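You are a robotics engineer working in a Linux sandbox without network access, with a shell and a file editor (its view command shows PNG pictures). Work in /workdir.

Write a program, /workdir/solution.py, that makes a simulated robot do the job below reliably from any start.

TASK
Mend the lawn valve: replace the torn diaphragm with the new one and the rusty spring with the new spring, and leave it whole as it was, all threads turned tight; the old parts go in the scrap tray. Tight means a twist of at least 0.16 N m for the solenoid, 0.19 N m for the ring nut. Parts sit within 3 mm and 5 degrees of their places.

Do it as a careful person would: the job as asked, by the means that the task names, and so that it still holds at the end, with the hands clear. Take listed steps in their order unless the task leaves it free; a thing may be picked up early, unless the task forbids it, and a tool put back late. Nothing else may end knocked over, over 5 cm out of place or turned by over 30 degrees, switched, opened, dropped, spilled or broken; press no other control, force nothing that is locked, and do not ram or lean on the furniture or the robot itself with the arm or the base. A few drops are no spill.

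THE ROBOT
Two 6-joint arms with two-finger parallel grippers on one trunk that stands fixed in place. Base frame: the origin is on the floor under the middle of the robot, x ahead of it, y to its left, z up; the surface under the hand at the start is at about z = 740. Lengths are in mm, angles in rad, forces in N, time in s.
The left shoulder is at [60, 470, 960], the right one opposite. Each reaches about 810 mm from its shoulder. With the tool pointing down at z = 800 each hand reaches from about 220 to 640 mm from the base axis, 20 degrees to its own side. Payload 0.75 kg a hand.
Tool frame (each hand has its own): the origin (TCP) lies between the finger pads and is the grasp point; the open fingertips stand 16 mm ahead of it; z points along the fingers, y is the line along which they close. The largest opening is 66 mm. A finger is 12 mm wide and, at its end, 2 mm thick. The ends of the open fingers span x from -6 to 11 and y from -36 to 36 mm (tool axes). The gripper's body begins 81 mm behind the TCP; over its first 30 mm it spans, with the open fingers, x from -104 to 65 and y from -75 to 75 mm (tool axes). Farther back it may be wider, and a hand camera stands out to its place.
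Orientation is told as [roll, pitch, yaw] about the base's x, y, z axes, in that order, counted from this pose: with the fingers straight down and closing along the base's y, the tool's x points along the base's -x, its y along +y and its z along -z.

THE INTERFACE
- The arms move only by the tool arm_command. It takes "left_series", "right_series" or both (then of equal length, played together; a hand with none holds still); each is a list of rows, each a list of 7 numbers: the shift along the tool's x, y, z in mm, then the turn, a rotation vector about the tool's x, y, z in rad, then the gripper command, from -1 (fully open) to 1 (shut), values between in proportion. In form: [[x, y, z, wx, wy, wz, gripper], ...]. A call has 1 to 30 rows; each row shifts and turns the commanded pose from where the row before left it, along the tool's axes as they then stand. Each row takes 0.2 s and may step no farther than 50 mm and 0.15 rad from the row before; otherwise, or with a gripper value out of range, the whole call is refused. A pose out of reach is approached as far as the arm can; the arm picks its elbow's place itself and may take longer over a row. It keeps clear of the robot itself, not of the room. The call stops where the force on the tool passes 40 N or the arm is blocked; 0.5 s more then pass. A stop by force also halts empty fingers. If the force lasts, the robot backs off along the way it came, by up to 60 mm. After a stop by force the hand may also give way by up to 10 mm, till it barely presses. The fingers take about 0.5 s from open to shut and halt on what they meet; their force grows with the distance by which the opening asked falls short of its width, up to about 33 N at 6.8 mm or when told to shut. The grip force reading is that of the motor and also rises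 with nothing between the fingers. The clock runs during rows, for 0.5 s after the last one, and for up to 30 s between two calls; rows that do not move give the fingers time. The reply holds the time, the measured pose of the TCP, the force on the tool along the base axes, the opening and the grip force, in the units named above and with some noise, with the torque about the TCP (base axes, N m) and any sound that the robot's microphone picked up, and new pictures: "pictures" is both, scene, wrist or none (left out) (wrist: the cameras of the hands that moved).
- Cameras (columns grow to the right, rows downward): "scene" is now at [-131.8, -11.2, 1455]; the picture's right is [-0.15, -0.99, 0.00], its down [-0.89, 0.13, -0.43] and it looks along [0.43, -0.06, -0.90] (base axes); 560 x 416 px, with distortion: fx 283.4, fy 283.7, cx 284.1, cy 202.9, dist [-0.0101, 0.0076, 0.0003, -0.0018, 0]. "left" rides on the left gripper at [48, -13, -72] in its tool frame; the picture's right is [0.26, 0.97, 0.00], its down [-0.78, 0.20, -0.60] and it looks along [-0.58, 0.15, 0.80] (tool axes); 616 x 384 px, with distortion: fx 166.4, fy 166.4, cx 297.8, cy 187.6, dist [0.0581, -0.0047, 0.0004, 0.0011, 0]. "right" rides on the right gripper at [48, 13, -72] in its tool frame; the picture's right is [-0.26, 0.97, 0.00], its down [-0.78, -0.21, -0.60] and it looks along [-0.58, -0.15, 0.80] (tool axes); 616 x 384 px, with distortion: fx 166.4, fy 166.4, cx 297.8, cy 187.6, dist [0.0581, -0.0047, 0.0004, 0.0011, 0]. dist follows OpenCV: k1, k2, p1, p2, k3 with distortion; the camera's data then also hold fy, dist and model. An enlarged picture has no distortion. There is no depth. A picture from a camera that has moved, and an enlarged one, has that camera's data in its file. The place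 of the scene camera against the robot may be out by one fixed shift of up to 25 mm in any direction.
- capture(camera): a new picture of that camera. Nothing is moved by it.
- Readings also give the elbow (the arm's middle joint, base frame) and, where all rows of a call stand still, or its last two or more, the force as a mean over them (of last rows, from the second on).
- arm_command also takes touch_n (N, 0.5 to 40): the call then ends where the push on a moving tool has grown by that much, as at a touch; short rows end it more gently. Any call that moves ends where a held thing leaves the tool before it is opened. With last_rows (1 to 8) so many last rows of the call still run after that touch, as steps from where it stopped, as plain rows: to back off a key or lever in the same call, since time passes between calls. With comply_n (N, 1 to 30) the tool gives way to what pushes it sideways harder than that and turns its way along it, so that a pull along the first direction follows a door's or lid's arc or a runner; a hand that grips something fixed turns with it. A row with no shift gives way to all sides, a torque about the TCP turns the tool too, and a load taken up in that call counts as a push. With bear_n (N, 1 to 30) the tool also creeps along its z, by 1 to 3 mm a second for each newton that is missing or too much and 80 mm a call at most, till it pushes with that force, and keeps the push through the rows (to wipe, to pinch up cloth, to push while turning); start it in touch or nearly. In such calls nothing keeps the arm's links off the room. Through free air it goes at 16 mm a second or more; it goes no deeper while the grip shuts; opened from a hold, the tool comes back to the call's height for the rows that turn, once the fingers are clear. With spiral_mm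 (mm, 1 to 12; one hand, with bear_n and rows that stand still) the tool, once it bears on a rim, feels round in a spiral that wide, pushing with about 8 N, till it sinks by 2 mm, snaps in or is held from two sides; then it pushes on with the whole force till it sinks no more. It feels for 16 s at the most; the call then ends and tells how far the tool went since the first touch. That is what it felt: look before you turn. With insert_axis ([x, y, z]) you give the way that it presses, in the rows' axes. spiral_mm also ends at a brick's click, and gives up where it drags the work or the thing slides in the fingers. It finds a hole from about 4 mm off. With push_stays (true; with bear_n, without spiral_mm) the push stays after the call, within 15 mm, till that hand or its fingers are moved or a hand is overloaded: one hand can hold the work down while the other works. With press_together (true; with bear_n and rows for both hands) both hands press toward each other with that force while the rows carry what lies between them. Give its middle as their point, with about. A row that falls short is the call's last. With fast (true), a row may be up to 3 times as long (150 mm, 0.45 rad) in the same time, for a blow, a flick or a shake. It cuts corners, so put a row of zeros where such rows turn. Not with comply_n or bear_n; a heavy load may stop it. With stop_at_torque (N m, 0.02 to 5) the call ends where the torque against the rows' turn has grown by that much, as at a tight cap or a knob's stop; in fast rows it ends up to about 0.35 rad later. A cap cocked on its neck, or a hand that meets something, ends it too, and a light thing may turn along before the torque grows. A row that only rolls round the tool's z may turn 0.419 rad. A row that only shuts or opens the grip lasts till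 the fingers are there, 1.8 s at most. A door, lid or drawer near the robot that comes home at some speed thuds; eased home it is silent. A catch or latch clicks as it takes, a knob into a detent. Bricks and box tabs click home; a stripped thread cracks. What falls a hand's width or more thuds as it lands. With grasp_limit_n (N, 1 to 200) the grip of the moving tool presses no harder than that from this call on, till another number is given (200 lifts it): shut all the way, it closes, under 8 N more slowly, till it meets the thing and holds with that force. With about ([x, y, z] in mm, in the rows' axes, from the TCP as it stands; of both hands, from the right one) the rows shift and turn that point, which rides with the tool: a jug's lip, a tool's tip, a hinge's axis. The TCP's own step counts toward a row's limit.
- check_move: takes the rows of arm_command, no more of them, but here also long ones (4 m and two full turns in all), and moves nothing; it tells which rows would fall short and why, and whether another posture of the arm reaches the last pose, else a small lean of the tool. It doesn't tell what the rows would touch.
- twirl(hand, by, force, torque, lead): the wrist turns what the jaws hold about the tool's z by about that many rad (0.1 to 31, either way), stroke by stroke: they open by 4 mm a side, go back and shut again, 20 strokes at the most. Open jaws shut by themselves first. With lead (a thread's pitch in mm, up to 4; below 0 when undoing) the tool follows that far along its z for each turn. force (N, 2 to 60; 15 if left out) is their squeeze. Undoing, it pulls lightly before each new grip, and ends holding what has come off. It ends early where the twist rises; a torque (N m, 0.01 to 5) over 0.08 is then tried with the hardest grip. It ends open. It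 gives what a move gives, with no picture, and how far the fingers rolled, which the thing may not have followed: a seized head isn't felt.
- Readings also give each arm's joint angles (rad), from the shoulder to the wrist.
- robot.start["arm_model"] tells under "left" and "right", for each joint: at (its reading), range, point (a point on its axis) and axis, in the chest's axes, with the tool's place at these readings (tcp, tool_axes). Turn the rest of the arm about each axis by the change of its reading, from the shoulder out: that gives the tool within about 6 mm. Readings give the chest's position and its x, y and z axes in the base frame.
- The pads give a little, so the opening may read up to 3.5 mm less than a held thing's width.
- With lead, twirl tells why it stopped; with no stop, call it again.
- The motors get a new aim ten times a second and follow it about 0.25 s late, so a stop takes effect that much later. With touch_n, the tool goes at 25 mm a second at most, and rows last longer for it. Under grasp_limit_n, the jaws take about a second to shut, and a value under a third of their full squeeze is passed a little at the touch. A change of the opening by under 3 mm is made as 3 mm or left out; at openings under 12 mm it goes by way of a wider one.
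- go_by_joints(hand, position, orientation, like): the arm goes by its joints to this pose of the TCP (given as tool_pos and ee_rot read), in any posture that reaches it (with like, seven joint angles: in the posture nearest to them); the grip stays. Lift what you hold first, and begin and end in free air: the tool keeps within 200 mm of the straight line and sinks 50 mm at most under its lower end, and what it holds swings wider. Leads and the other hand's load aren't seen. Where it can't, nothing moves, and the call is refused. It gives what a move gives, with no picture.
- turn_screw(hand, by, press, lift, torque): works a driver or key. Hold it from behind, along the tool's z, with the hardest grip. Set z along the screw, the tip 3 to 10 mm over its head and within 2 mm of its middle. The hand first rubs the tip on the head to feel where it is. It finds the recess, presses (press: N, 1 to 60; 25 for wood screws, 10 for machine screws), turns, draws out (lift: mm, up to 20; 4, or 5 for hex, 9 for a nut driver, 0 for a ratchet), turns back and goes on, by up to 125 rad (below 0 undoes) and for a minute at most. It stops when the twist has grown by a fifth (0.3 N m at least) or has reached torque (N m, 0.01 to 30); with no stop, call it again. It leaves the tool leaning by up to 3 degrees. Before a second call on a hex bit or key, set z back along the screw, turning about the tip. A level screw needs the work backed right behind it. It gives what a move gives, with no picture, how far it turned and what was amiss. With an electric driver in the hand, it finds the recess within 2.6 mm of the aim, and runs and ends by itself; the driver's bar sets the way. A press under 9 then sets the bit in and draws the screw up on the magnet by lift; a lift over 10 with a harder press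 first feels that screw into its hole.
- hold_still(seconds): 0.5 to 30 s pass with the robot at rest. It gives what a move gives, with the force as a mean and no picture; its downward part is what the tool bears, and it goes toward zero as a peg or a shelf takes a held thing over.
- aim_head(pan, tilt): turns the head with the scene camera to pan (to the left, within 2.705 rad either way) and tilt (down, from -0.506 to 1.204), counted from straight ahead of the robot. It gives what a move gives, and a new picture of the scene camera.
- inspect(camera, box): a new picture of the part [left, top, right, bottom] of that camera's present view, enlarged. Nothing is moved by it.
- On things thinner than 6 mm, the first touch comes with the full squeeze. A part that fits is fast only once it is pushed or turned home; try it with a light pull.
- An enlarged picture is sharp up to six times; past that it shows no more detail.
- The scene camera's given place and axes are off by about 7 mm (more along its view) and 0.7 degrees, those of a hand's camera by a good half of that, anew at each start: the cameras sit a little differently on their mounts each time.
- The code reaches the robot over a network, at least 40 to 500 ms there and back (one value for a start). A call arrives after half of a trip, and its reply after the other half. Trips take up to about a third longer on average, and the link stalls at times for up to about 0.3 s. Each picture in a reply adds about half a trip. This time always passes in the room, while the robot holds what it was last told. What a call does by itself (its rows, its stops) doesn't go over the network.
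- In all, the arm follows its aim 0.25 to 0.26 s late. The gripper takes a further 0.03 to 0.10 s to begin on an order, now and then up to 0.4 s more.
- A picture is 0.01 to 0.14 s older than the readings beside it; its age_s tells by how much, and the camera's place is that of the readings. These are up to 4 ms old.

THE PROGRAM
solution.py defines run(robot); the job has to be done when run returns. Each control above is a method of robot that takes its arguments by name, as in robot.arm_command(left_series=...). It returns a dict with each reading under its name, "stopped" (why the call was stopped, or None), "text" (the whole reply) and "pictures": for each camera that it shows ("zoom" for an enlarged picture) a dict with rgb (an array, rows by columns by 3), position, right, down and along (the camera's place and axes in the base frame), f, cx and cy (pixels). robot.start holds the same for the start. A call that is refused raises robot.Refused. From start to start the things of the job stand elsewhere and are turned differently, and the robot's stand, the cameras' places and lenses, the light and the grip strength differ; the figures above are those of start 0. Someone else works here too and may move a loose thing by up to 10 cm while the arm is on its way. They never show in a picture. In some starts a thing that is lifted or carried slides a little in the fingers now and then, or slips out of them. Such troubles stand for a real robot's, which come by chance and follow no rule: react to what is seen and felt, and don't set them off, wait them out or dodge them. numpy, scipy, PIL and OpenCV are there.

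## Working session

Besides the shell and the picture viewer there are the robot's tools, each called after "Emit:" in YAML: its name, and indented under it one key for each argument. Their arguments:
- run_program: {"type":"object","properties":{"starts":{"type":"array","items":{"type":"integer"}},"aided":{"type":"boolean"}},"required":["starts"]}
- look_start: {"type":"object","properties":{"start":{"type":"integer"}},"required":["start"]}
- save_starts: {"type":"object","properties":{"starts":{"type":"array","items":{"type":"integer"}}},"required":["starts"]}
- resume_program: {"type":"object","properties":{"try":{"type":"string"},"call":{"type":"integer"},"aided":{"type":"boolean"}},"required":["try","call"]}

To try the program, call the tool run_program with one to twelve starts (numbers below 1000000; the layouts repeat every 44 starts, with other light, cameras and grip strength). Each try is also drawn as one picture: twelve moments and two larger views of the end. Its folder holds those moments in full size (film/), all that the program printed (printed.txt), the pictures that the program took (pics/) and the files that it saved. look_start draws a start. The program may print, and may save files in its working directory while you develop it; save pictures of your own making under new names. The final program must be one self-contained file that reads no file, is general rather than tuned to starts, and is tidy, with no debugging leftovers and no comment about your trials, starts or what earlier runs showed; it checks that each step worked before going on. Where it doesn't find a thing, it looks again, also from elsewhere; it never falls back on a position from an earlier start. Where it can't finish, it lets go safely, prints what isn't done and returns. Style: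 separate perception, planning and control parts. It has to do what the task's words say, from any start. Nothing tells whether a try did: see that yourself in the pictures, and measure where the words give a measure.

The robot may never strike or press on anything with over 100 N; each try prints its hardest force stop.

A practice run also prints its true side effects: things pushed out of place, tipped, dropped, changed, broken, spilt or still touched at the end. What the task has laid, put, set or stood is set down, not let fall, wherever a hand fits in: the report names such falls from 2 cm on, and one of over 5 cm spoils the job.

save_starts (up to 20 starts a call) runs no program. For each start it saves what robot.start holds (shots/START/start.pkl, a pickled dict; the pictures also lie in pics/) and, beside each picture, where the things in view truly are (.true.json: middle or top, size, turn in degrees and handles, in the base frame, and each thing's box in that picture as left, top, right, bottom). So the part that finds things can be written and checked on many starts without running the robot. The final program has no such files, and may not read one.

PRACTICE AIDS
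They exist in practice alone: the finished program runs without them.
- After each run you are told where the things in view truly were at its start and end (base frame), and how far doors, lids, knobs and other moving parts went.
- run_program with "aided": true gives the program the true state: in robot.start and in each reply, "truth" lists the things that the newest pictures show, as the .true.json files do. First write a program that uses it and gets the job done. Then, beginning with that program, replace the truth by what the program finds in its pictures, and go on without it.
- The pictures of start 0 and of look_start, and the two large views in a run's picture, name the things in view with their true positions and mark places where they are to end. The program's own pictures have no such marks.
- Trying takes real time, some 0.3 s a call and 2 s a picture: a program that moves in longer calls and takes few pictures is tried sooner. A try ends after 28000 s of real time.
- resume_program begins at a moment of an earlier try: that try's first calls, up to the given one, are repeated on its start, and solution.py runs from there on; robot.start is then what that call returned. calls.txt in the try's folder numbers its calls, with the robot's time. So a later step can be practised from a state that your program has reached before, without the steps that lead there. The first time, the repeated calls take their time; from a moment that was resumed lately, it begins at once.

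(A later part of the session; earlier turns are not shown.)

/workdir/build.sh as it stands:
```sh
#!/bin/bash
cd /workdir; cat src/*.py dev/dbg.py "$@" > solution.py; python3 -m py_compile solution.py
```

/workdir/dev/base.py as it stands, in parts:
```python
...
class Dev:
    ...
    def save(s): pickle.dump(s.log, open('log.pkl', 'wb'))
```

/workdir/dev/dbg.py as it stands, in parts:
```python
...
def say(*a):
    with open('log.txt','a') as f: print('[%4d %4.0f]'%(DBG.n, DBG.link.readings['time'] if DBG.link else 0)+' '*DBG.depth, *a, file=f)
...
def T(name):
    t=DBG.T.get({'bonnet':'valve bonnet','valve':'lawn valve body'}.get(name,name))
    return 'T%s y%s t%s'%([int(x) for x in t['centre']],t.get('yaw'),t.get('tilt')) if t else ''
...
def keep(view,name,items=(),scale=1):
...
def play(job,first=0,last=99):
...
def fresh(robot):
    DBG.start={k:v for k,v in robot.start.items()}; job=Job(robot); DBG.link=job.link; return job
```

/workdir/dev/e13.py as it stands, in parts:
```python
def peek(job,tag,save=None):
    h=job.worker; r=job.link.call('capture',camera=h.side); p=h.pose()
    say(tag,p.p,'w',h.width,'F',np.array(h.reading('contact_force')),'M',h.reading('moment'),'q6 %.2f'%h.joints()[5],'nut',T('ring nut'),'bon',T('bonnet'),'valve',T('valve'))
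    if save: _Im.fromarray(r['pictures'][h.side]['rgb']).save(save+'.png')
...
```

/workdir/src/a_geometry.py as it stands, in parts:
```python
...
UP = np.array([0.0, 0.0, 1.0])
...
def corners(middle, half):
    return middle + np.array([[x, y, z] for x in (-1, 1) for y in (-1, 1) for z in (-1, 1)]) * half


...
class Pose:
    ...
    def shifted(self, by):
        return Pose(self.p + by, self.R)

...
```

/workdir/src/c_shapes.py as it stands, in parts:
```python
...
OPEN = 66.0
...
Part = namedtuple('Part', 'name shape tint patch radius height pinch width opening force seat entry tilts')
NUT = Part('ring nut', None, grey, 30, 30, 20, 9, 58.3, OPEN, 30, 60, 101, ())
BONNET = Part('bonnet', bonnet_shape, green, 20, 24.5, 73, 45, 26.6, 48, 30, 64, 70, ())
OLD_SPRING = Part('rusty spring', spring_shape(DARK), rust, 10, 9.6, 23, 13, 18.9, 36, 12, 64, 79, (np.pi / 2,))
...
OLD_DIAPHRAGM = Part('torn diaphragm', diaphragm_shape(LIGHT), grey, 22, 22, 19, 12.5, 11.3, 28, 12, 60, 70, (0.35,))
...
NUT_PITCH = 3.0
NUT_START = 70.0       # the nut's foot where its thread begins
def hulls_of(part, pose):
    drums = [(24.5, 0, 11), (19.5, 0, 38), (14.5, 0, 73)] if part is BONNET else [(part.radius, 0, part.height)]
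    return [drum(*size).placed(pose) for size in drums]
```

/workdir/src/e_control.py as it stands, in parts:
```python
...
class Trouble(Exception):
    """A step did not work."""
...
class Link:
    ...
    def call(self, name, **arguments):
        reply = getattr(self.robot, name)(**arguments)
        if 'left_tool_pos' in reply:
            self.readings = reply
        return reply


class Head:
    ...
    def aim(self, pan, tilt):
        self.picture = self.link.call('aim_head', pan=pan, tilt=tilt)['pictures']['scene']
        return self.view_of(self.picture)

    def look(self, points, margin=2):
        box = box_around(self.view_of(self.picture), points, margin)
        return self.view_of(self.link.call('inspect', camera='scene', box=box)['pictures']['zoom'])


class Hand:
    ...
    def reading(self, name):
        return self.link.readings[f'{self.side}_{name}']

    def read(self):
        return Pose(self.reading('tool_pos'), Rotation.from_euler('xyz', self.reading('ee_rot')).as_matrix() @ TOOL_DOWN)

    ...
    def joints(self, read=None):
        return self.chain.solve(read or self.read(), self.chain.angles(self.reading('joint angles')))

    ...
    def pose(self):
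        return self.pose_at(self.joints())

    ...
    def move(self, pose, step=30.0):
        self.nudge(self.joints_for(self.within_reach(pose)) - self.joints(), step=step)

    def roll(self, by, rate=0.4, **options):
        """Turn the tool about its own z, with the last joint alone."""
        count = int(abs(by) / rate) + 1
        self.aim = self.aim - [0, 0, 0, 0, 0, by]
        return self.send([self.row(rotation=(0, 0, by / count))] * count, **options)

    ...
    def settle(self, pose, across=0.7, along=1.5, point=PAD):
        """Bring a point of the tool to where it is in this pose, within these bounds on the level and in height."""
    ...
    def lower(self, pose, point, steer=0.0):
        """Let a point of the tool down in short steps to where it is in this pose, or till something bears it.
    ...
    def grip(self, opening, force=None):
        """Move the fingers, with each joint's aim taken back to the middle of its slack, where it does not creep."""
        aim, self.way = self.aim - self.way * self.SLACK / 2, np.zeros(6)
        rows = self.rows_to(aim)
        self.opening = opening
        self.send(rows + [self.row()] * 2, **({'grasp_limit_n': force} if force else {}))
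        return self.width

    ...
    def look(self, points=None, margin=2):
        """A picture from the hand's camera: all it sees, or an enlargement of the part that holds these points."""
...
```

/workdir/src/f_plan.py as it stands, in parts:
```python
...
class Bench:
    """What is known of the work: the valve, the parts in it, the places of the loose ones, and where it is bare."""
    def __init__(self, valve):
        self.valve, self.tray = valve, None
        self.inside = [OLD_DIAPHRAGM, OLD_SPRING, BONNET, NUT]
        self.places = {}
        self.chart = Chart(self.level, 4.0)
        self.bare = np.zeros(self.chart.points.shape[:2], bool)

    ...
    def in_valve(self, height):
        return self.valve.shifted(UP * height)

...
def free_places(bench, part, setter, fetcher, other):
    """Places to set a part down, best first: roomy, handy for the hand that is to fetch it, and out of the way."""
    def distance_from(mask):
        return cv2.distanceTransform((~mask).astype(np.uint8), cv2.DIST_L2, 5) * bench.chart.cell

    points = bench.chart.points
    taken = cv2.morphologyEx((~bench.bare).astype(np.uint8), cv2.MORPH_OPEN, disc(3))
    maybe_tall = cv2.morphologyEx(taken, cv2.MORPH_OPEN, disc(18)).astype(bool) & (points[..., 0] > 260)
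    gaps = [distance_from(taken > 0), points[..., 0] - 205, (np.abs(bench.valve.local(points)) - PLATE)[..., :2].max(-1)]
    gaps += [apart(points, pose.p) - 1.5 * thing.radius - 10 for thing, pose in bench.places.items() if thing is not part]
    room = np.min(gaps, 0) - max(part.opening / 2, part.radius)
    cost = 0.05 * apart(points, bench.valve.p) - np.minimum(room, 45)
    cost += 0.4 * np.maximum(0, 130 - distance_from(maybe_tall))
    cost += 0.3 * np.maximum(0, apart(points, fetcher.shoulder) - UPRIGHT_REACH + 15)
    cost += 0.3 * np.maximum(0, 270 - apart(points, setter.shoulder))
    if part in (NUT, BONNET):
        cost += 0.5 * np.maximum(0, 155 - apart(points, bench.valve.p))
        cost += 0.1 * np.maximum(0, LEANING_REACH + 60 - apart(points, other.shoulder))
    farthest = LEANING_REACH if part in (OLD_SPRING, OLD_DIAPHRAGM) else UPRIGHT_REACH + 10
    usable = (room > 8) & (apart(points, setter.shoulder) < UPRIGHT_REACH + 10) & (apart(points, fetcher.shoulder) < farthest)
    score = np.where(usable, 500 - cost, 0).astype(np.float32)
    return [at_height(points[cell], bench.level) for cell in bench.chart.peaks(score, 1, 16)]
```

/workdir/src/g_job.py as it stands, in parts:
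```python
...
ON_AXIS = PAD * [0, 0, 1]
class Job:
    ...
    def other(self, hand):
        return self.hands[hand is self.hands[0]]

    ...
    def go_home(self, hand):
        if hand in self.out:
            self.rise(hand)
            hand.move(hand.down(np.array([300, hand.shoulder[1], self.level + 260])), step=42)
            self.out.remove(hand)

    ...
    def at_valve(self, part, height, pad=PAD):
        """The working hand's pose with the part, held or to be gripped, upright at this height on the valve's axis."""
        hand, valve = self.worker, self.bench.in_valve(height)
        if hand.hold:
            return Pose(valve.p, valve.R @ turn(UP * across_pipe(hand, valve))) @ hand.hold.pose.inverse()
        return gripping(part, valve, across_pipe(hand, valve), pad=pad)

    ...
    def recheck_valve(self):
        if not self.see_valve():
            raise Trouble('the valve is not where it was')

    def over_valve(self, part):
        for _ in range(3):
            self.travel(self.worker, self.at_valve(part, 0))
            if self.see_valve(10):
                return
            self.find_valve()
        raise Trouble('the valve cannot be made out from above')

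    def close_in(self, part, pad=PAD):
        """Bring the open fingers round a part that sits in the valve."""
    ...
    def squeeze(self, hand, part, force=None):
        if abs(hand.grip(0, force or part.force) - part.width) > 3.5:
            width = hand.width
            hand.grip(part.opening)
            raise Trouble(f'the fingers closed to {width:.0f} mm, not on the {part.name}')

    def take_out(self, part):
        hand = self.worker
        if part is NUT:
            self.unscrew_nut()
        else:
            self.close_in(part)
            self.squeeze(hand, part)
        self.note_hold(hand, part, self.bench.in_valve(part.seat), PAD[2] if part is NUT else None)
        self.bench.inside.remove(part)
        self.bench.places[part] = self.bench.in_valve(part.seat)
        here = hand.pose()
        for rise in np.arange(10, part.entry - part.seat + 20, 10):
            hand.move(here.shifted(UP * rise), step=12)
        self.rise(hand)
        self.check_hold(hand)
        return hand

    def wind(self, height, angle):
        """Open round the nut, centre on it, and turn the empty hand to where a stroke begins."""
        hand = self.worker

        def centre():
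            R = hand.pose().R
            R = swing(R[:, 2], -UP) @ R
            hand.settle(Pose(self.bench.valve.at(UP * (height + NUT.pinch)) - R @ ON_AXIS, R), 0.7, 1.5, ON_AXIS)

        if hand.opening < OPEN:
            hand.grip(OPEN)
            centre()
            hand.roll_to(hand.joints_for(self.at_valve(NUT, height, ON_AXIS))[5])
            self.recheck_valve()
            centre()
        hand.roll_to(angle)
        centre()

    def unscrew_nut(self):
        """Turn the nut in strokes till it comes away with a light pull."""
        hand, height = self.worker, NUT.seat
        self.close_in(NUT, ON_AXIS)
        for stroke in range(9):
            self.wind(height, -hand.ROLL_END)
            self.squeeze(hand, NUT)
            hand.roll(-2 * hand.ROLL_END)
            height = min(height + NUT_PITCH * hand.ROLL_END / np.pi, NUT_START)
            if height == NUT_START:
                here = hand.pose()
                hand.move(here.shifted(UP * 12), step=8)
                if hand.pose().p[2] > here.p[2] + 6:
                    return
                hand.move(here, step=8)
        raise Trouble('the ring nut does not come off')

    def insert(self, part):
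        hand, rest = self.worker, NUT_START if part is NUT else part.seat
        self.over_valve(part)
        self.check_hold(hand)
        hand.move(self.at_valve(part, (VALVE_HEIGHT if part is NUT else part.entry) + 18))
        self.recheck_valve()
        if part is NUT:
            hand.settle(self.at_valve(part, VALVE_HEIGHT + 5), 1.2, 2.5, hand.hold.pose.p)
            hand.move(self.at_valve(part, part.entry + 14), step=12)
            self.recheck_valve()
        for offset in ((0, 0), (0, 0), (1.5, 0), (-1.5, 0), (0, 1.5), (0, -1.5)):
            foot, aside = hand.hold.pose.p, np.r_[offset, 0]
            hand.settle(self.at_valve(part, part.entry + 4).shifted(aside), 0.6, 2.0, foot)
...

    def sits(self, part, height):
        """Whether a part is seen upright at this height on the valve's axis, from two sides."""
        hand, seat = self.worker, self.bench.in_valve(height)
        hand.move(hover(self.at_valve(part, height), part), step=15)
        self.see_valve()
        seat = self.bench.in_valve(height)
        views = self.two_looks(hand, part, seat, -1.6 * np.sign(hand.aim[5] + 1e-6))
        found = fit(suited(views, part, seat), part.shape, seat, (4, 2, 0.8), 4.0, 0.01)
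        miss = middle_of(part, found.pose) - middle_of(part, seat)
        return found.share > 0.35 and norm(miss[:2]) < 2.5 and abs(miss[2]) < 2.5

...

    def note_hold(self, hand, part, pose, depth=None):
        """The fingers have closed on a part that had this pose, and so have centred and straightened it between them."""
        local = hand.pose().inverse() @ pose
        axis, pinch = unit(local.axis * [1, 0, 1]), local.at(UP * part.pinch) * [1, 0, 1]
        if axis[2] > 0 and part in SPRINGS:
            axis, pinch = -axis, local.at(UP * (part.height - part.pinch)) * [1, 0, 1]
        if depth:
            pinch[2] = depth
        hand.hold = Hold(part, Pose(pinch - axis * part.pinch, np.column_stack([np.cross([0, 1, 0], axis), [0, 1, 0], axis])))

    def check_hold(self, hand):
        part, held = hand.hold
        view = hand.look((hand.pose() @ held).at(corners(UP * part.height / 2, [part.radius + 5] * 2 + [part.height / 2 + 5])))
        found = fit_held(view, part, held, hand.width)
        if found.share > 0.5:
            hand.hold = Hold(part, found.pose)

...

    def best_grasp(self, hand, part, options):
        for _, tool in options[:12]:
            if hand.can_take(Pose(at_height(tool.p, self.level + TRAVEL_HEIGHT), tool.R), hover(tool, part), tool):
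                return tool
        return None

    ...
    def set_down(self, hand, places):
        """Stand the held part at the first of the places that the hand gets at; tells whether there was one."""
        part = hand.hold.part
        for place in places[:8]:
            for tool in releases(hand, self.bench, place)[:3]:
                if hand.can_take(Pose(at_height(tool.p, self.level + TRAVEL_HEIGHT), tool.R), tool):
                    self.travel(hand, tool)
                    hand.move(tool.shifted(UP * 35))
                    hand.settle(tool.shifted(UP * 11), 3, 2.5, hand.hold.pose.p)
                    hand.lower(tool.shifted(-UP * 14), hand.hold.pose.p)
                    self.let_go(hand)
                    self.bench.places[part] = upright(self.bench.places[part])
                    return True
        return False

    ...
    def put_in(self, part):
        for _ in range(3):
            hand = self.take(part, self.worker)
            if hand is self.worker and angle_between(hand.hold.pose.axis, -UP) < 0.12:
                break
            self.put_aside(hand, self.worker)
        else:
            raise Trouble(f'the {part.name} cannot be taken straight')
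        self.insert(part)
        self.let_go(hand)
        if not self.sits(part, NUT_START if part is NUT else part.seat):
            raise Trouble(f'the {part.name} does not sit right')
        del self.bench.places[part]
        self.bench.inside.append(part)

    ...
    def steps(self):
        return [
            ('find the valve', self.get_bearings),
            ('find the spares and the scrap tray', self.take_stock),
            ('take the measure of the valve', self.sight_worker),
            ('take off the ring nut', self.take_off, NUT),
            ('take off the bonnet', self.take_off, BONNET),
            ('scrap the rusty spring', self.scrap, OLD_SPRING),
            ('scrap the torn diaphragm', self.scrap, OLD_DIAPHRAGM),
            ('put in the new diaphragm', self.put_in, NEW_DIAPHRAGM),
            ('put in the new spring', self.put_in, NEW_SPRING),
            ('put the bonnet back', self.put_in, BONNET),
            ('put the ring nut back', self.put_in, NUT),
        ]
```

View /workdir/view/a.png

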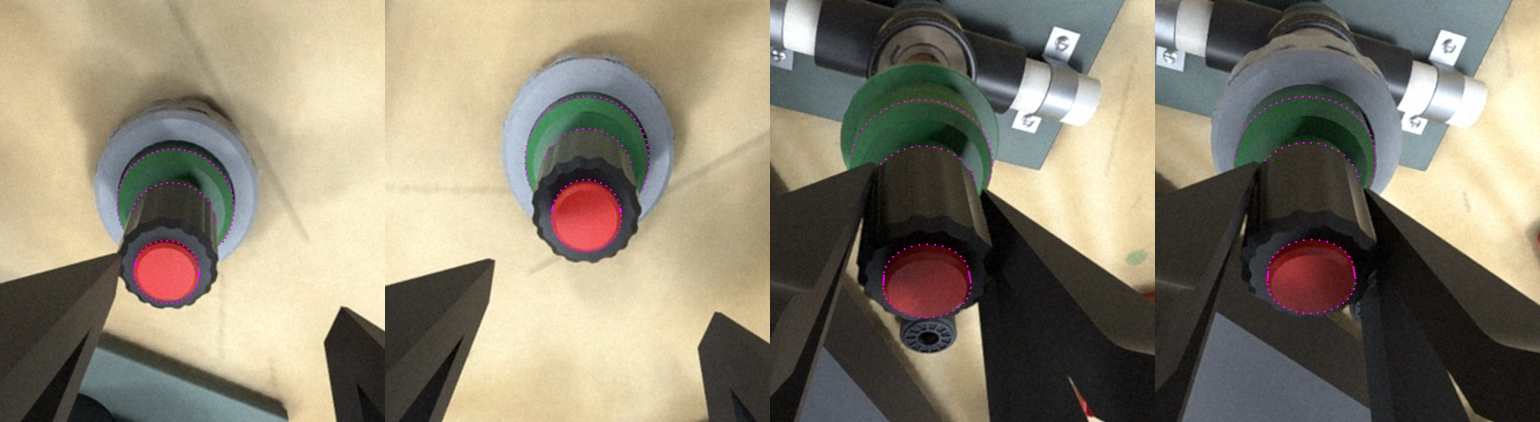

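```bash
cd /workdir && python3 - <<'E'
p='src/c_shapes.py'; s=open(p).read()
s=s.replace("BONNET = Part('bonnet', bonnet_shape, green, 20, 24.5, 73, 45, 26.6, 48, 30, 64, 70, ())","BONNET = Part('bonnet', bonnet_shape, green, 20, 30, 73, 45, 26.6, 48, 30, 64, 74, ())")
s=s.replace("drums = [(24.5, 0, 11), (19.5, 0, 38), (14.5, 0, 73)]","drums = [(30, -4, 20), (20, 0, 39), (14.5, 0, 73)]")
open(p,'w').write(s)
p='src/f_plan.py'; s=open(p).read()
s=s.replace("[OLD_DIAPHRAGM, OLD_SPRING, BONNET, NUT]","[OLD_DIAPHRAGM, OLD_SPRING, BONNET]").replace("if part in (NUT, BONNET):","if part is BONNET:")
open(p,'w').write(s)
p='src/g_job.py'; s=open(p).read()
a=s.index('    def take_out'); b=s.index('    def wind')
s=s[:a]+'''    def take_out(self, part):
        hand = self.worker
        self.close_in(part)
        self.squeeze(hand, part)
        self.note_hold(hand, part, self.bench.in_valve(part.seat))
        self.bench.inside.remove(part)
        self.bench.places[part] = self.bench.in_valve(part.seat)
        here = hand.pose()
        for rise in np.arange(10, part.entry - part.seat + 20, 10):
            hand.move(here.shifted(UP * rise), step=12)
        self.rise(hand)
        self.check_hold(hand)
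        return hand

'''+s[b:]
a=s.index('    def unscrew_nut'); b=s.index('    def sits')
s=s[:a]+'''    def unscrew_nut(self):
        """Turn the nut in strokes till it is off its thread."""
        hand = self.worker
        self.close_in(NUT, ON_AXIS)
        for stroke in range(4):
            self.wind(NUT.seat + stroke * NUT_PITCH * hand.ROLL_END / np.pi, -hand.ROLL_END)
            self.squeeze(hand, NUT)
            hand.roll(-2 * hand.ROLL_END, stop_at_torque=0.8)
        hand.grip(OPEN)
        self.rise(hand)

    def insert(self, part):
        hand = self.worker
        self.over_valve(part)
        self.check_hold(hand)
        hand.move(self.at_valve(part, part.entry + 18))
        self.recheck_valve()
        for offset in ((0, 0), (0, 0), (1.5, 0), (-1.5, 0), (0, 1.5), (0, -1.5)):
            foot, aside = hand.hold.pose.p, np.r_[offset, 0]
            hand.settle(self.at_valve(part, part.entry + 4).shifted(aside), 0.6, 2.0, foot)
            short = hand.lower(self.at_valve(part, part.seat - 1).shifted(aside), foot, steer=7) - 1
            if short < 3:
                return
            hand.move(self.at_valve(part, part.entry + 14), step=12)
            self.recheck_valve()
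            self.check_hold(hand)
        raise Trouble(f'the {part.name} does not go in')

'''+s[b:]
s=s.replace('''    def best_grasp(self, hand, part, options):
''','''    def best_grasp(self, hand, part, options):
        self.go_home(self.other(hand))
''')
s=s.replace('''        part = hand.hold.part
        for place in places[:8]:''','''        part = hand.hold.part
        self.go_home(self.other(hand))
        for place in places[:8]:''')
s=s.replace("self.sits(part, NUT_START if part is NUT else part.seat)","self.sits(part, part.seat)")
s=s.replace("('take off the ring nut', self.take_off, NUT),","('unscrew the ring nut', self.unscrew_nut),")
s=s.replace("            ('put the ring nut back', self.put_in, NUT),\n","")
s=s.replace('''    def note_hold(self, hand, part, pose, depth=None):''','''    def note_hold(self, hand, part, pose):''').replace('''        if depth:
            pinch[2] = depth
''','')
open(p,'w').write(s)
p='dev/dbg.py'; s=open(p).read()
s+='''def peek(job,tag,save=None,names=('ring nut','bonnet','valve')):
    h=job.worker; r=job.link.call('capture',camera=h.side); p=h.pose()
    say(tag,p.p,'w',h.width,'F',np.array(h.reading('contact_force')),'M',h.reading('moment'),'q6 %.3f'%h.joints()[5],'lag %.0f'%(1000*(h.aim-h.joints())[5]),*[T(n) for n in names])
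    if save: _Im.fromarray(r['pictures'][h.side]['rgb']).save(save+'.png')
'''
open(p,'w').write(s)
E
cat > dev/e14.py <<'E'
_nb=Bench.note_bare
def nb(self,view): keep(view,'bare'); _nb(self,view)
Bench.note_bare=nb
def run(robot):
    job=fresh(robot); play(job,0,2)
    for h in job.hands: job.go_home(h)
    job.head.aim(0,0.95)
    for y in (20,400,-360): keep(job.head.look(corners([390, y, job.level], [240, 200, 0])),'tile')
E
./build.sh dev/e14.py
```

```text
(no output)
```

Emit:
run_program:
  starts: [0,1,3,10,11,16,17,23,24,30,37,43]
  aided: true

```text
start 0: the program ran to its end; ended at 82 s after 50 calls; force stops 0; side effects: none; picture: runs/028_start0/film.png
truly, at the start (base frame, mm): lawn valve body middle [305.0, -13.0, 775.0], turned -59.0 degrees; new diaphragm middle [427.0, 162.0, 750.0], turned 12.0 degrees; new spring middle [284.0, 215.0, 760.0], turned -118.0 degrees; valve bonnet middle [305.0, -13.0, 823.0], turned -59.0 degrees; solenoid middle [305.0, -13.0, 856.0], turned -59.0 degrees; ring nut middle [305.0, -13.0, 810.0], turned -59.0 degrees; scrap top [379.0, -317.0, 744.0], turned -100.0 degrees; scrap tray middle [379.0, -317.0, 754.0], turned -100.0 degrees; diffuser middle [210.0, -200.0, 752.0], turned -79.0 degrees; valve spares board middle [304.0, 281.0, 744.0], turned -77.0 degrees; leaflet middle [667.0, -93.0, 873.0], turned -90.0 degrees; diffuser middle [410.0, -520.0, 752.0], turned -4.0 degrees
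truly, at the end (base frame, mm): lawn valve body middle [305.0, -13.0, 775.0], turned -59.0 degrees; new diaphragm middle [427.0, 162.0, 750.0], turned 12.0 degrees; new spring middle [284.0, 215.0, 760.0], turned -118.0 degrees; valve bonnet middle [305.0, -13.0, 823.0], turned -59.0 degrees; solenoid middle [305.0, -13.0, 856.0], turned -59.0 degrees; ring nut middle [305.0, -13.0, 810.0], turned -59.0 degrees; scrap top [379.0, -317.0, 744.0], turned -100.0 degrees; diffuser middle [410.0, -520.0, 752.0], turned -4.0 degrees; scrap tray middle [379.0, -317.0, 754.0], turned -100.0 degrees; valve spares board middle [304.0, 281.0, 744.0], turned -77.0 degrees; carbon mini cartridge middle [530.0, -560.0, 783.0], turned 10.0 degrees; diffuser middle [210.0, -200.0, 752.0], turned -79.0 degrees
steps done at 72 s, 44 calls

start 1: the program ran to its end; ended at 84 s after 82 calls; force stops 0; side effects: none; picture: runs/028_start1/film.png
truly, at the start (base frame, mm): lawn valve body middle [462.0, 32.0, 775.0], turned -113.0 degrees; new diaphragm middle [529.0, 254.0, 758.0], turned -5.0 degrees; new spring middle [375.0, 265.0, 751.0], turned -139.0 degrees; valve bonnet middle [462.0, 32.0, 823.0], turned -113.0 degrees; solenoid middle [462.0, 32.0, 856.0], turned -113.0 degrees; ring nut middle [462.0, 32.0, 810.0], turned -113.0 degrees; scrap top [493.0, -335.0, 744.0], turned -101.0 degrees; diffuser middle [360.0, -150.0, 752.0], turned -79.0 degrees; valve spares board middle [470.0, 330.0, 744.0], turned -90.0 degrees; scrap tray middle [493.0, -335.0, 754.0], turned -101.0 degrees
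truly, at the end (base frame, mm): lawn valve body middle [462.0, 32.0, 775.0], turned -113.0 degrees; new diaphragm middle [529.0, 254.0, 758.0], turned -5.0 degrees; new spring middle [375.0, 265.0, 751.0], turned -139.0 degrees; valve bonnet middle [462.0, 32.0, 823.0], turned -113.0 degrees; solenoid middle [462.0, 32.0, 856.0], turned -113.0 degrees; ring nut middle [462.0, 32.0, 810.0], turned -113.0 degrees; scrap top [493.0, -335.0, 744.0], turned -101.0 degrees; valve spares board middle [470.0, 330.0, 744.0], turned -90.0 degrees; scrap tray middle [493.0, -335.0, 754.0], turned -101.0 degrees; diffuser middle [560.0, -470.0, 752.0], turned -4.0 degrees; diffuser middle [360.0, -150.0, 752.0], turned -79.0 degrees
Trying again: the left hand did not get within [-2.7  2.6 -7.7] mm of its place.
steps done at 75 s, 76 calls

start 3: the program ran to its end; ended at 88 s after 55 calls; force stops 0; side effects: none; picture: runs/028_start3/film.png
truly, at the start (base frame, mm): lawn valve body middle [316.0, 8.0, 775.0], turned -75.0 degrees; new spring middle [238.0, 366.0, 760.0], turned -33.0 degrees; valve bonnet middle [316.0, 8.0, 823.0], turned -75.0 degrees; solenoid middle [316.0, 8.0, 856.0], turned -75.0 degrees; ring nut middle [316.0, 8.0, 810.0], turned -75.0 degrees; scrap top [275.0, -297.0, 744.0], turned -68.0 degrees; valve spares board middle [265.0, 288.0, 744.0], turned -100.0 degrees; diffuser middle [210.0, -150.0, 752.0], turned -79.0 degrees; scrap tray middle [275.0, -297.0, 754.0], turned -68.0 degrees; leaflet middle [639.0, 4.0, 873.0], turned -93.0 degrees; diffuser middle [410.0, -470.0, 752.0], turned -4.0 degrees; carbon mini cartridge middle [530.0, -510.0, 783.0], turned 10.0 degrees
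truly, at the end (base frame, mm): lawn valve body middle [316.0, 8.0, 775.0], turned -75.0 degrees; new diaphragm middle [196.0, 267.0, 757.0], turned 123.0 degrees; new spring middle [238.0, 366.0, 760.0], turned -33.0 degrees; valve bonnet middle [316.0, 8.0, 823.0], turned -75.0 degrees; solenoid middle [316.0, 8.0, 856.0], turned -75.0 degrees; ring nut middle [316.0, 8.0, 810.0], turned -75.0 degrees; scrap top [275.0, -297.0, 744.0], turned -68.0 degrees; diffuser middle [410.0, -470.0, 752.0], turned -4.0 degrees; scrap tray middle [275.0, -297.0, 754.0], turned -68.0 degrees; valve spares board middle [265.0, 288.0, 744.0], turned -100.0 degrees; carbon mini cartridge middle [530.0, -510.0, 783.0], turned 10.0 degrees; diffuser middle [210.0, -150.0, 752.0], turned -79.0 degrees
steps done at 76 s, 49 calls

start 10: the program ran to its end; ended at 63 s after 55 calls; force stops 0; side effects: none; picture: runs/028_start10/film.png
truly, at the start (base frame, mm): lawn valve body middle [407.0, -16.0, 775.0], turned -86.0 degrees; new diaphragm middle [480.0, 249.0, 750.0], turned -92.0 degrees; new spring middle [489.0, 392.0, 751.0], turned 33.0 degrees; valve bonnet middle [407.0, -16.0, 823.0], turned -86.0 degrees; solenoid middle [407.0, -16.0, 856.0], turned -86.0 degrees; ring nut middle [407.0, -16.0, 810.0], turned -86.0 degrees; scrap top [294.0, -274.0, 744.0], turned -110.0 degrees; diffuser middle [260.0, -100.0, 752.0], turned -79.0 degrees; scrap tray middle [294.0, -274.0, 754.0], turned -110.0 degrees; valve spares board middle [379.0, 421.0, 744.0], turned -107.0 degrees; leaflet middle [690.0, 24.0, 873.0], turned -91.0 degrees
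truly, at the end (base frame, mm): lawn valve body middle [407.0, -16.0, 775.0], turned -86.0 degrees; new diaphragm middle [480.0, 249.0, 750.0], turned -92.0 degrees; new spring middle [489.0, 392.0, 751.0], turned 33.0 degrees; valve bonnet middle [407.0, -16.0, 823.0], turned -86.0 degrees; solenoid middle [407.0, -16.0, 856.0], turned -86.0 degrees; ring nut middle [407.0, -16.0, 810.0], turned -86.0 degrees; scrap top [294.0, -274.0, 744.0], turned -110.0 degrees; valve spares board middle [379.0, 421.0, 744.0], turned -107.0 degrees; diffuser middle [460.0, -420.0, 752.0], turned -4.0 degrees; scrap tray middle [294.0, -274.0, 754.0], turned -110.0 degrees; carbon mini cartridge middle [580.0, -460.0, 783.0], turned 10.0 degrees; diffuser middle [260.0, -100.0, 752.0], turned -79.0 degrees
steps done at 54 s, 49 calls

start 11: the program ran to its end; ended at 63 s after 50 calls; force stops 0; side effects: none; picture: runs/028_start11/film.png
truly, at the start (base frame, mm): lawn valve body middle [364.0, 81.0, 775.0], turned -130.0 degrees; new diaphragm middle [453.0, 272.0, 756.0], turned -144.0 degrees; new spring middle [400.0, 244.0, 750.0], turned -168.0 degrees; valve bonnet middle [364.0, 81.0, 823.0], turned -130.0 degrees; solenoid middle [364.0, 81.0, 856.0], turned -130.0 degrees; ring nut middle [364.0, 81.0, 810.0], turned -130.0 degrees; scrap top [332.0, -247.0, 744.0], turned -76.0 degrees; diffuser middle [260.0, -100.0, 752.0], turned -79.0 degrees; scrap tray middle [332.0, -247.0, 754.0], turned -76.0 degrees; valve spares board middle [376.0, 351.0, 744.0], turned -82.0 degrees; leaflet middle [694.0, 46.0, 873.0], turned -82.0 degrees; diffuser middle [460.0, -420.0, 752.0], turned -4.0 degrees
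truly, at the end (base frame, mm): lawn valve body middle [364.0, 81.0, 775.0], turned -130.0 degrees; new diaphragm middle [453.0, 272.0, 756.0], turned -144.0 degrees; new spring middle [400.0, 244.0, 750.0], turned -168.0 degrees; valve bonnet middle [364.0, 81.0, 823.0], turned -130.0 degrees; solenoid middle [364.0, 81.0, 856.0], turned -130.0 degrees; ring nut middle [364.0, 81.0, 810.0], turned -130.0 degrees; scrap top [332.0, -247.0, 744.0], turned -76.0 degrees; valve spares board middle [376.0, 351.0, 744.0], turned -82.0 degrees; diffuser middle [460.0, -420.0, 752.0], turned -4.0 degrees; scrap tray middle [332.0, -247.0, 754.0], turned -76.0 degrees; carbon mini cartridge middle [580.0, -460.0, 783.0], turned 10.0 degrees; diffuser middle [260.0, -100.0, 752.0], turned -79.0 degrees
steps done at 53 s, 44 calls

start 16: the program ran to its end; ended at 68 s after 59 calls; force stops 0; side effects: none; picture: runs/028_start16/film.png
truly, at the start (base frame, mm): lawn valve body middle [462.0, 34.0, 775.0], turned -116.0 degrees; new diaphragm middle [542.0, 377.0, 750.0], turned -16.0 degrees; new spring middle [309.0, 251.0, 760.0], turned 14.0 degrees; valve bonnet middle [462.0, 34.0, 823.0], turned -116.0 degrees; solenoid middle [462.0, 34.0, 856.0], turned -116.0 degrees; ring nut middle [462.0, 34.0, 810.0], turned -116.0 degrees; scrap top [343.0, -279.0, 744.0], turned -83.0 degrees; diffuser middle [310.0, -150.0, 752.0], turned -79.0 degrees; scrap tray middle [343.0, -279.0, 754.0], turned -83.0 degrees; valve spares board middle [389.0, 296.0, 744.0], turned -113.0 degrees; diffuser middle [510.0, -470.0, 752.0], turned -4.0 degrees
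truly, at the end (base frame, mm): lawn valve body middle [462.0, 34.0, 775.0], turned -116.0 degrees; new diaphragm middle [542.0, 377.0, 750.0], turned -16.0 degrees; new spring middle [309.0, 251.0, 760.0], turned 14.0 degrees; valve bonnet middle [462.0, 34.0, 823.0], turned -116.0 degrees; solenoid middle [462.0, 34.0, 856.0], turned -116.0 degrees; ring nut middle [462.0, 34.0, 810.0], turned -116.0 degrees; scrap top [343.0, -279.0, 744.0], turned -83.0 degrees; scrap tray middle [343.0, -279.0, 754.0], turned -83.0 degrees; valve spares board middle [389.0, 296.0, 744.0], turned -113.0 degrees; diffuser middle [510.0, -470.0, 752.0], turned -4.0 degrees; diffuser middle [310.0, -150.0, 752.0], turned -79.0 degrees; carbon mini cartridge middle [630.0, -510.0, 783.0], turned 10.0 degrees
steps done at 59 s, 53 calls

start 17: the program ran to its end; ended at 74 s after 60 calls; force stops 0; side effects: none; picture: runs/028_start17/film.png
truly, at the start (base frame, mm): lawn valve body middle [485.0, 79.0, 775.0], turned -97.0 degrees; new diaphragm middle [231.0, 251.0, 758.0], turned 74.0 degrees; new spring middle [301.0, 88.0, 751.0], turned 171.0 degrees; valve bonnet middle [485.0, 79.0, 823.0], turned -97.0 degrees; solenoid middle [485.0, 79.0, 856.0], turned -97.0 degrees; ring nut middle [485.0, 79.0, 810.0], turned -97.0 degrees; scrap top [638.0, -253.0, 744.0], turned -33.0 degrees; diffuser middle [537.0, -170.0, 752.0], turned -34.0 degrees; valve spares board middle [215.0, 202.0, 744.0], turned -31.0 degrees; scrap tray middle [638.0, -253.0, 754.0], turned -33.0 degrees
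truly, at the end (base frame, mm): lawn valve body middle [485.0, 79.0, 775.0], turned -97.0 degrees; new diaphragm middle [231.0, 251.0, 758.0], turned 74.0 degrees; new spring middle [301.0, 88.0, 751.0], turned 171.0 degrees; valve bonnet middle [485.0, 79.0, 823.0], turned -97.0 degrees; solenoid middle [485.0, 79.0, 856.0], turned -97.0 degrees; ring nut middle [485.0, 79.0, 810.0], turned -97.0 degrees; scrap top [638.0, -253.0, 744.0], turned -33.0 degrees; orange plug middle [453.0, 613.0, 755.0], turned -94.0 degrees; orange plug middle [479.0, 638.0, 755.0], turned -11.0 degrees; orange lead middle [537.0, 554.0, 752.0]; valve spares board middle [215.0, 202.0, 744.0], turned -31.0 degrees; green lead middle [585.0, 603.0, 752.0]; second lead board middle [573.0, 615.0, 744.0], turned -45.0 degrees
steps done at 65 s, 54 calls

start 23: the program ran to its end; ended at 64 s after 53 calls; force stops 0; side effects: none; picture: runs/028_start23/film.png
truly, at the start (base frame, mm): lawn valve body middle [430.0, -32.0, 775.0], turned -89.0 degrees; new diaphragm middle [436.0, 313.0, 758.0], turned -171.0 degrees; new spring middle [338.0, 324.0, 751.0], turned -89.0 degrees; valve bonnet middle [430.0, -32.0, 823.0], turned -89.0 degrees; solenoid middle [430.0, -32.0, 856.0], turned -89.0 degrees; ring nut middle [430.0, -32.0, 810.0], turned -89.0 degrees; scrap top [361.0, -345.0, 744.0], turned -57.0 degrees; diffuser middle [310.0, -150.0, 752.0], turned -79.0 degrees; scrap tray middle [361.0, -345.0, 754.0], turned -57.0 degrees; valve spares board middle [459.0, 328.0, 744.0], turned -86.0 degrees; diffuser middle [510.0, -470.0, 752.0], turned -4.0 degrees; leaflet middle [752.0, 5.0, 873.0], turned -95.0 degrees
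truly, at the end (base frame, mm): lawn valve body middle [430.0, -32.0, 775.0], turned -89.0 degrees; new diaphragm middle [436.0, 313.0, 758.0], turned -171.0 degrees; new spring middle [338.0, 324.0, 751.0], turned -89.0 degrees; valve bonnet middle [430.0, -32.0, 823.0], turned -89.0 degrees; solenoid middle [430.0, -32.0, 856.0], turned -89.0 degrees; ring nut middle [430.0, -32.0, 810.0], turned -89.0 degrees; scrap top [361.0, -345.0, 744.0], turned -57.0 degrees; scrap tray middle [361.0, -345.0, 754.0], turned -57.0 degrees; diffuser middle [510.0, -470.0, 752.0], turned -4.0 degrees; valve spares board middle [459.0, 328.0, 744.0], turned -86.0 degrees; diffuser middle [310.0, -150.0, 752.0], turned -79.0 degrees; carbon mini cartridge middle [630.0, -510.0, 783.0], turned 10.0 degrees
steps done at 55 s, 47 calls

start 24: the program ran to its end; ended at 60 s after 48 calls; force stops 0; side effects: none; picture: runs/028_start24/film.png
truly, at the start (base frame, mm): lawn valve body middle [450.0, 124.0, 775.0], turned -79.0 degrees; new diaphragm middle [437.0, 350.0, 758.0], turned 46.0 degrees; new spring middle [539.0, 323.0, 750.0], turned -123.0 degrees; valve bonnet middle [450.0, 124.0, 823.0], turned -79.0 degrees; solenoid middle [450.0, 124.0, 856.0], turned -79.0 degrees; ring nut middle [450.0, 124.0, 810.0], turned -79.0 degrees; scrap top [479.0, -247.0, 744.0], turned -117.0 degrees; diffuser middle [310.0, -100.0, 752.0], turned -79.0 degrees; valve spares board middle [459.0, 359.0, 744.0], turned -125.0 degrees; scrap tray middle [479.0, -247.0, 754.0], turned -117.0 degrees
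truly, at the end (base frame, mm): lawn valve body middle [450.0, 124.0, 775.0], turned -79.0 degrees; new diaphragm middle [437.0, 350.0, 758.0], turned 46.0 degrees; new spring middle [539.0, 323.0, 750.0], turned -123.0 degrees; valve bonnet middle [450.0, 124.0, 823.0], turned -79.0 degrees; solenoid middle [450.0, 124.0, 856.0], turned -79.0 degrees; ring nut middle [450.0, 124.0, 810.0], turned -79.0 degrees; scrap top [479.0, -247.0, 744.0], turned -117.0 degrees; valve spares board middle [459.0, 359.0, 744.0], turned -125.0 degrees; diffuser middle [510.0, -420.0, 752.0], turned -4.0 degrees; scrap tray middle [479.0, -247.0, 754.0], turned -117.0 degrees; carbon mini cartridge middle [630.0, -460.0, 783.0], turned 10.0 degrees; diffuser middle [310.0, -100.0, 752.0], turned -79.0 degrees
steps done at 51 s, 42 calls

start 30: the program ran to its end; ended at 253 s after 173 calls; force stops 0; side effects: none; picture: runs/028_start30/film.png
truly, at the start (base frame, mm): lawn valve body middle [488.0, 124.0, 775.0], turned -32.0 degrees; new diaphragm middle [496.0, 350.0, 756.0], turned 95.0 degrees; new spring middle [357.0, 394.0, 750.0], turned 71.0 degrees; valve bonnet middle [488.0, 124.0, 823.0], turned -32.0 degrees; solenoid middle [488.0, 124.0, 856.0], turned -32.0 degrees; ring nut middle [488.0, 124.0, 810.0], turned -32.0 degrees; scrap top [383.0, -281.0, 744.0], turned -77.0 degrees; diffuser middle [310.0, -100.0, 752.0], turned -79.0 degrees; scrap tray middle [383.0, -281.0, 754.0], turned -77.0 degrees; leaflet middle [752.0, 43.0, 873.0], turned -89.0 degrees; valve spares board middle [454.0, 434.0, 744.0], turned -111.0 degrees
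truly, at the end (base frame, mm): lawn valve body middle [488.0, 124.0, 775.0], turned -32.0 degrees; new diaphragm middle [496.0, 350.0, 756.0], turned 95.0 degrees; new spring middle [357.0, 394.0, 750.0], turned 71.0 degrees; valve bonnet middle [488.0, 124.0, 823.0], turned -32.0 degrees; solenoid middle [488.0, 124.0, 856.0], turned -32.0 degrees; ring nut middle [488.0, 124.0, 810.0], turned -32.0 degrees; scrap top [383.0, -281.0, 744.0], turned -77.0 degrees; valve spares board middle [454.0, 434.0, 744.0], turned -111.0 degrees; diffuser middle [510.0, -420.0, 752.0], turned -4.0 degrees; scrap tray middle [383.0, -281.0, 754.0], turned -77.0 degrees; carbon mini cartridge middle [630.0, -460.0, 783.0], turned 10.0 degrees; diffuser middle [310.0, -100.0, 752.0], turned -79.0 degrees
Trying again: the right hand cannot make out its fingers.
Trying again: the right hand cannot make out its fingers.
Trying again: the valve cannot be made out from above.
Trying again: the valve cannot be made out from above.
Trying again: the valve cannot be made out from above.
FAILED step 2 take the measure of the valve Trouble('the valve cannot be made out from above')

start 37: the program ran to its end; ended at 68 s after 58 calls; force stops 0; side effects: none; picture: runs/028_start37/film.png
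truly, at the start (base frame, mm): lawn valve body middle [447.0, 24.0, 775.0], turned -76.0 degrees; new diaphragm middle [301.0, 373.0, 758.0], turned -37.0 degrees; new spring middle [512.0, 476.0, 751.0], turned 164.0 degrees; valve bonnet middle [447.0, 24.0, 823.0], turned -76.0 degrees; solenoid middle [447.0, 24.0, 856.0], turned -76.0 degrees; ring nut middle [447.0, 24.0, 810.0], turned -76.0 degrees; scrap top [417.0, -231.0, 744.0], turned -101.0 degrees; diffuser middle [310.0, -50.0, 752.0], turned -79.0 degrees; valve spares board middle [337.0, 374.0, 744.0], turned -108.0 degrees; scrap tray middle [417.0, -231.0, 754.0], turned -101.0 degrees; leaflet middle [755.0, 77.0, 873.0], turned -89.0 degrees
truly, at the end (base frame, mm): lawn valve body middle [447.0, 24.0, 775.0], turned -76.0 degrees; new diaphragm middle [301.0, 373.0, 758.0], turned -37.0 degrees; new spring middle [512.0, 476.0, 751.0], turned 164.0 degrees; valve bonnet middle [447.0, 24.0, 823.0], turned -76.0 degrees; solenoid middle [447.0, 24.0, 856.0], turned -76.0 degrees; ring nut middle [447.0, 24.0, 810.0], turned -76.0 degrees; scrap top [417.0, -231.0, 744.0], turned -101.0 degrees; valve spares board middle [337.0, 374.0, 744.0], turned -108.0 degrees; diffuser middle [510.0, -370.0, 752.0], turned -4.0 degrees; scrap tray middle [417.0, -231.0, 754.0], turned -101.0 degrees; carbon mini cartridge middle [630.0, -410.0, 783.0], turned 10.0 degrees
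steps done at 60 s, 52 calls

start 43: the program ran to its end; ended at 61 s after 53 calls; force stops 0; side effects: none; picture: runs/028_start43/film.png
truly, at the start (base frame, mm): lawn valve body middle [435.0, -9.0, 775.0], turned -114.0 degrees; new diaphragm middle [463.0, 148.0, 750.0], turned 155.0 degrees; new spring middle [547.0, 402.0, 751.0], turned -123.0 degrees; valve bonnet middle [435.0, -9.0, 823.0], turned -114.0 degrees; solenoid middle [435.0, -9.0, 856.0], turned -114.0 degrees; ring nut middle [435.0, -9.0, 810.0], turned -114.0 degrees; scrap top [378.0, -384.0, 744.0], turned -90.0 degrees; diffuser middle [360.0, -200.0, 752.0], turned -79.0 degrees; scrap tray middle [378.0, -384.0, 754.0], turned -90.0 degrees; valve spares board middle [470.0, 280.0, 744.0], turned -90.0 degrees
truly, at the end (base frame, mm): lawn valve body middle [435.0, -9.0, 775.0], turned -114.0 degrees; new diaphragm middle [463.0, 148.0, 750.0], turned 155.0 degrees; new spring middle [547.0, 402.0, 751.0], turned -123.0 degrees; valve bonnet middle [435.0, -9.0, 823.0], turned -114.0 degrees; solenoid middle [435.0, -9.0, 856.0], turned -114.0 degrees; ring nut middle [435.0, -9.0, 810.0], turned -114.0 degrees; scrap top [378.0, -384.0, 744.0], turned -90.0 degrees; scrap tray middle [378.0, -384.0, 754.0], turned -90.0 degrees; valve spares board middle [470.0, 280.0, 744.0], turned -90.0 degrees; diffuser middle [360.0, -200.0, 752.0], turned -79.0 degrees; diffuser middle [560.0, -520.0, 752.0], turned -4.0 degrees
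steps done at 53 s, 47 calls
```

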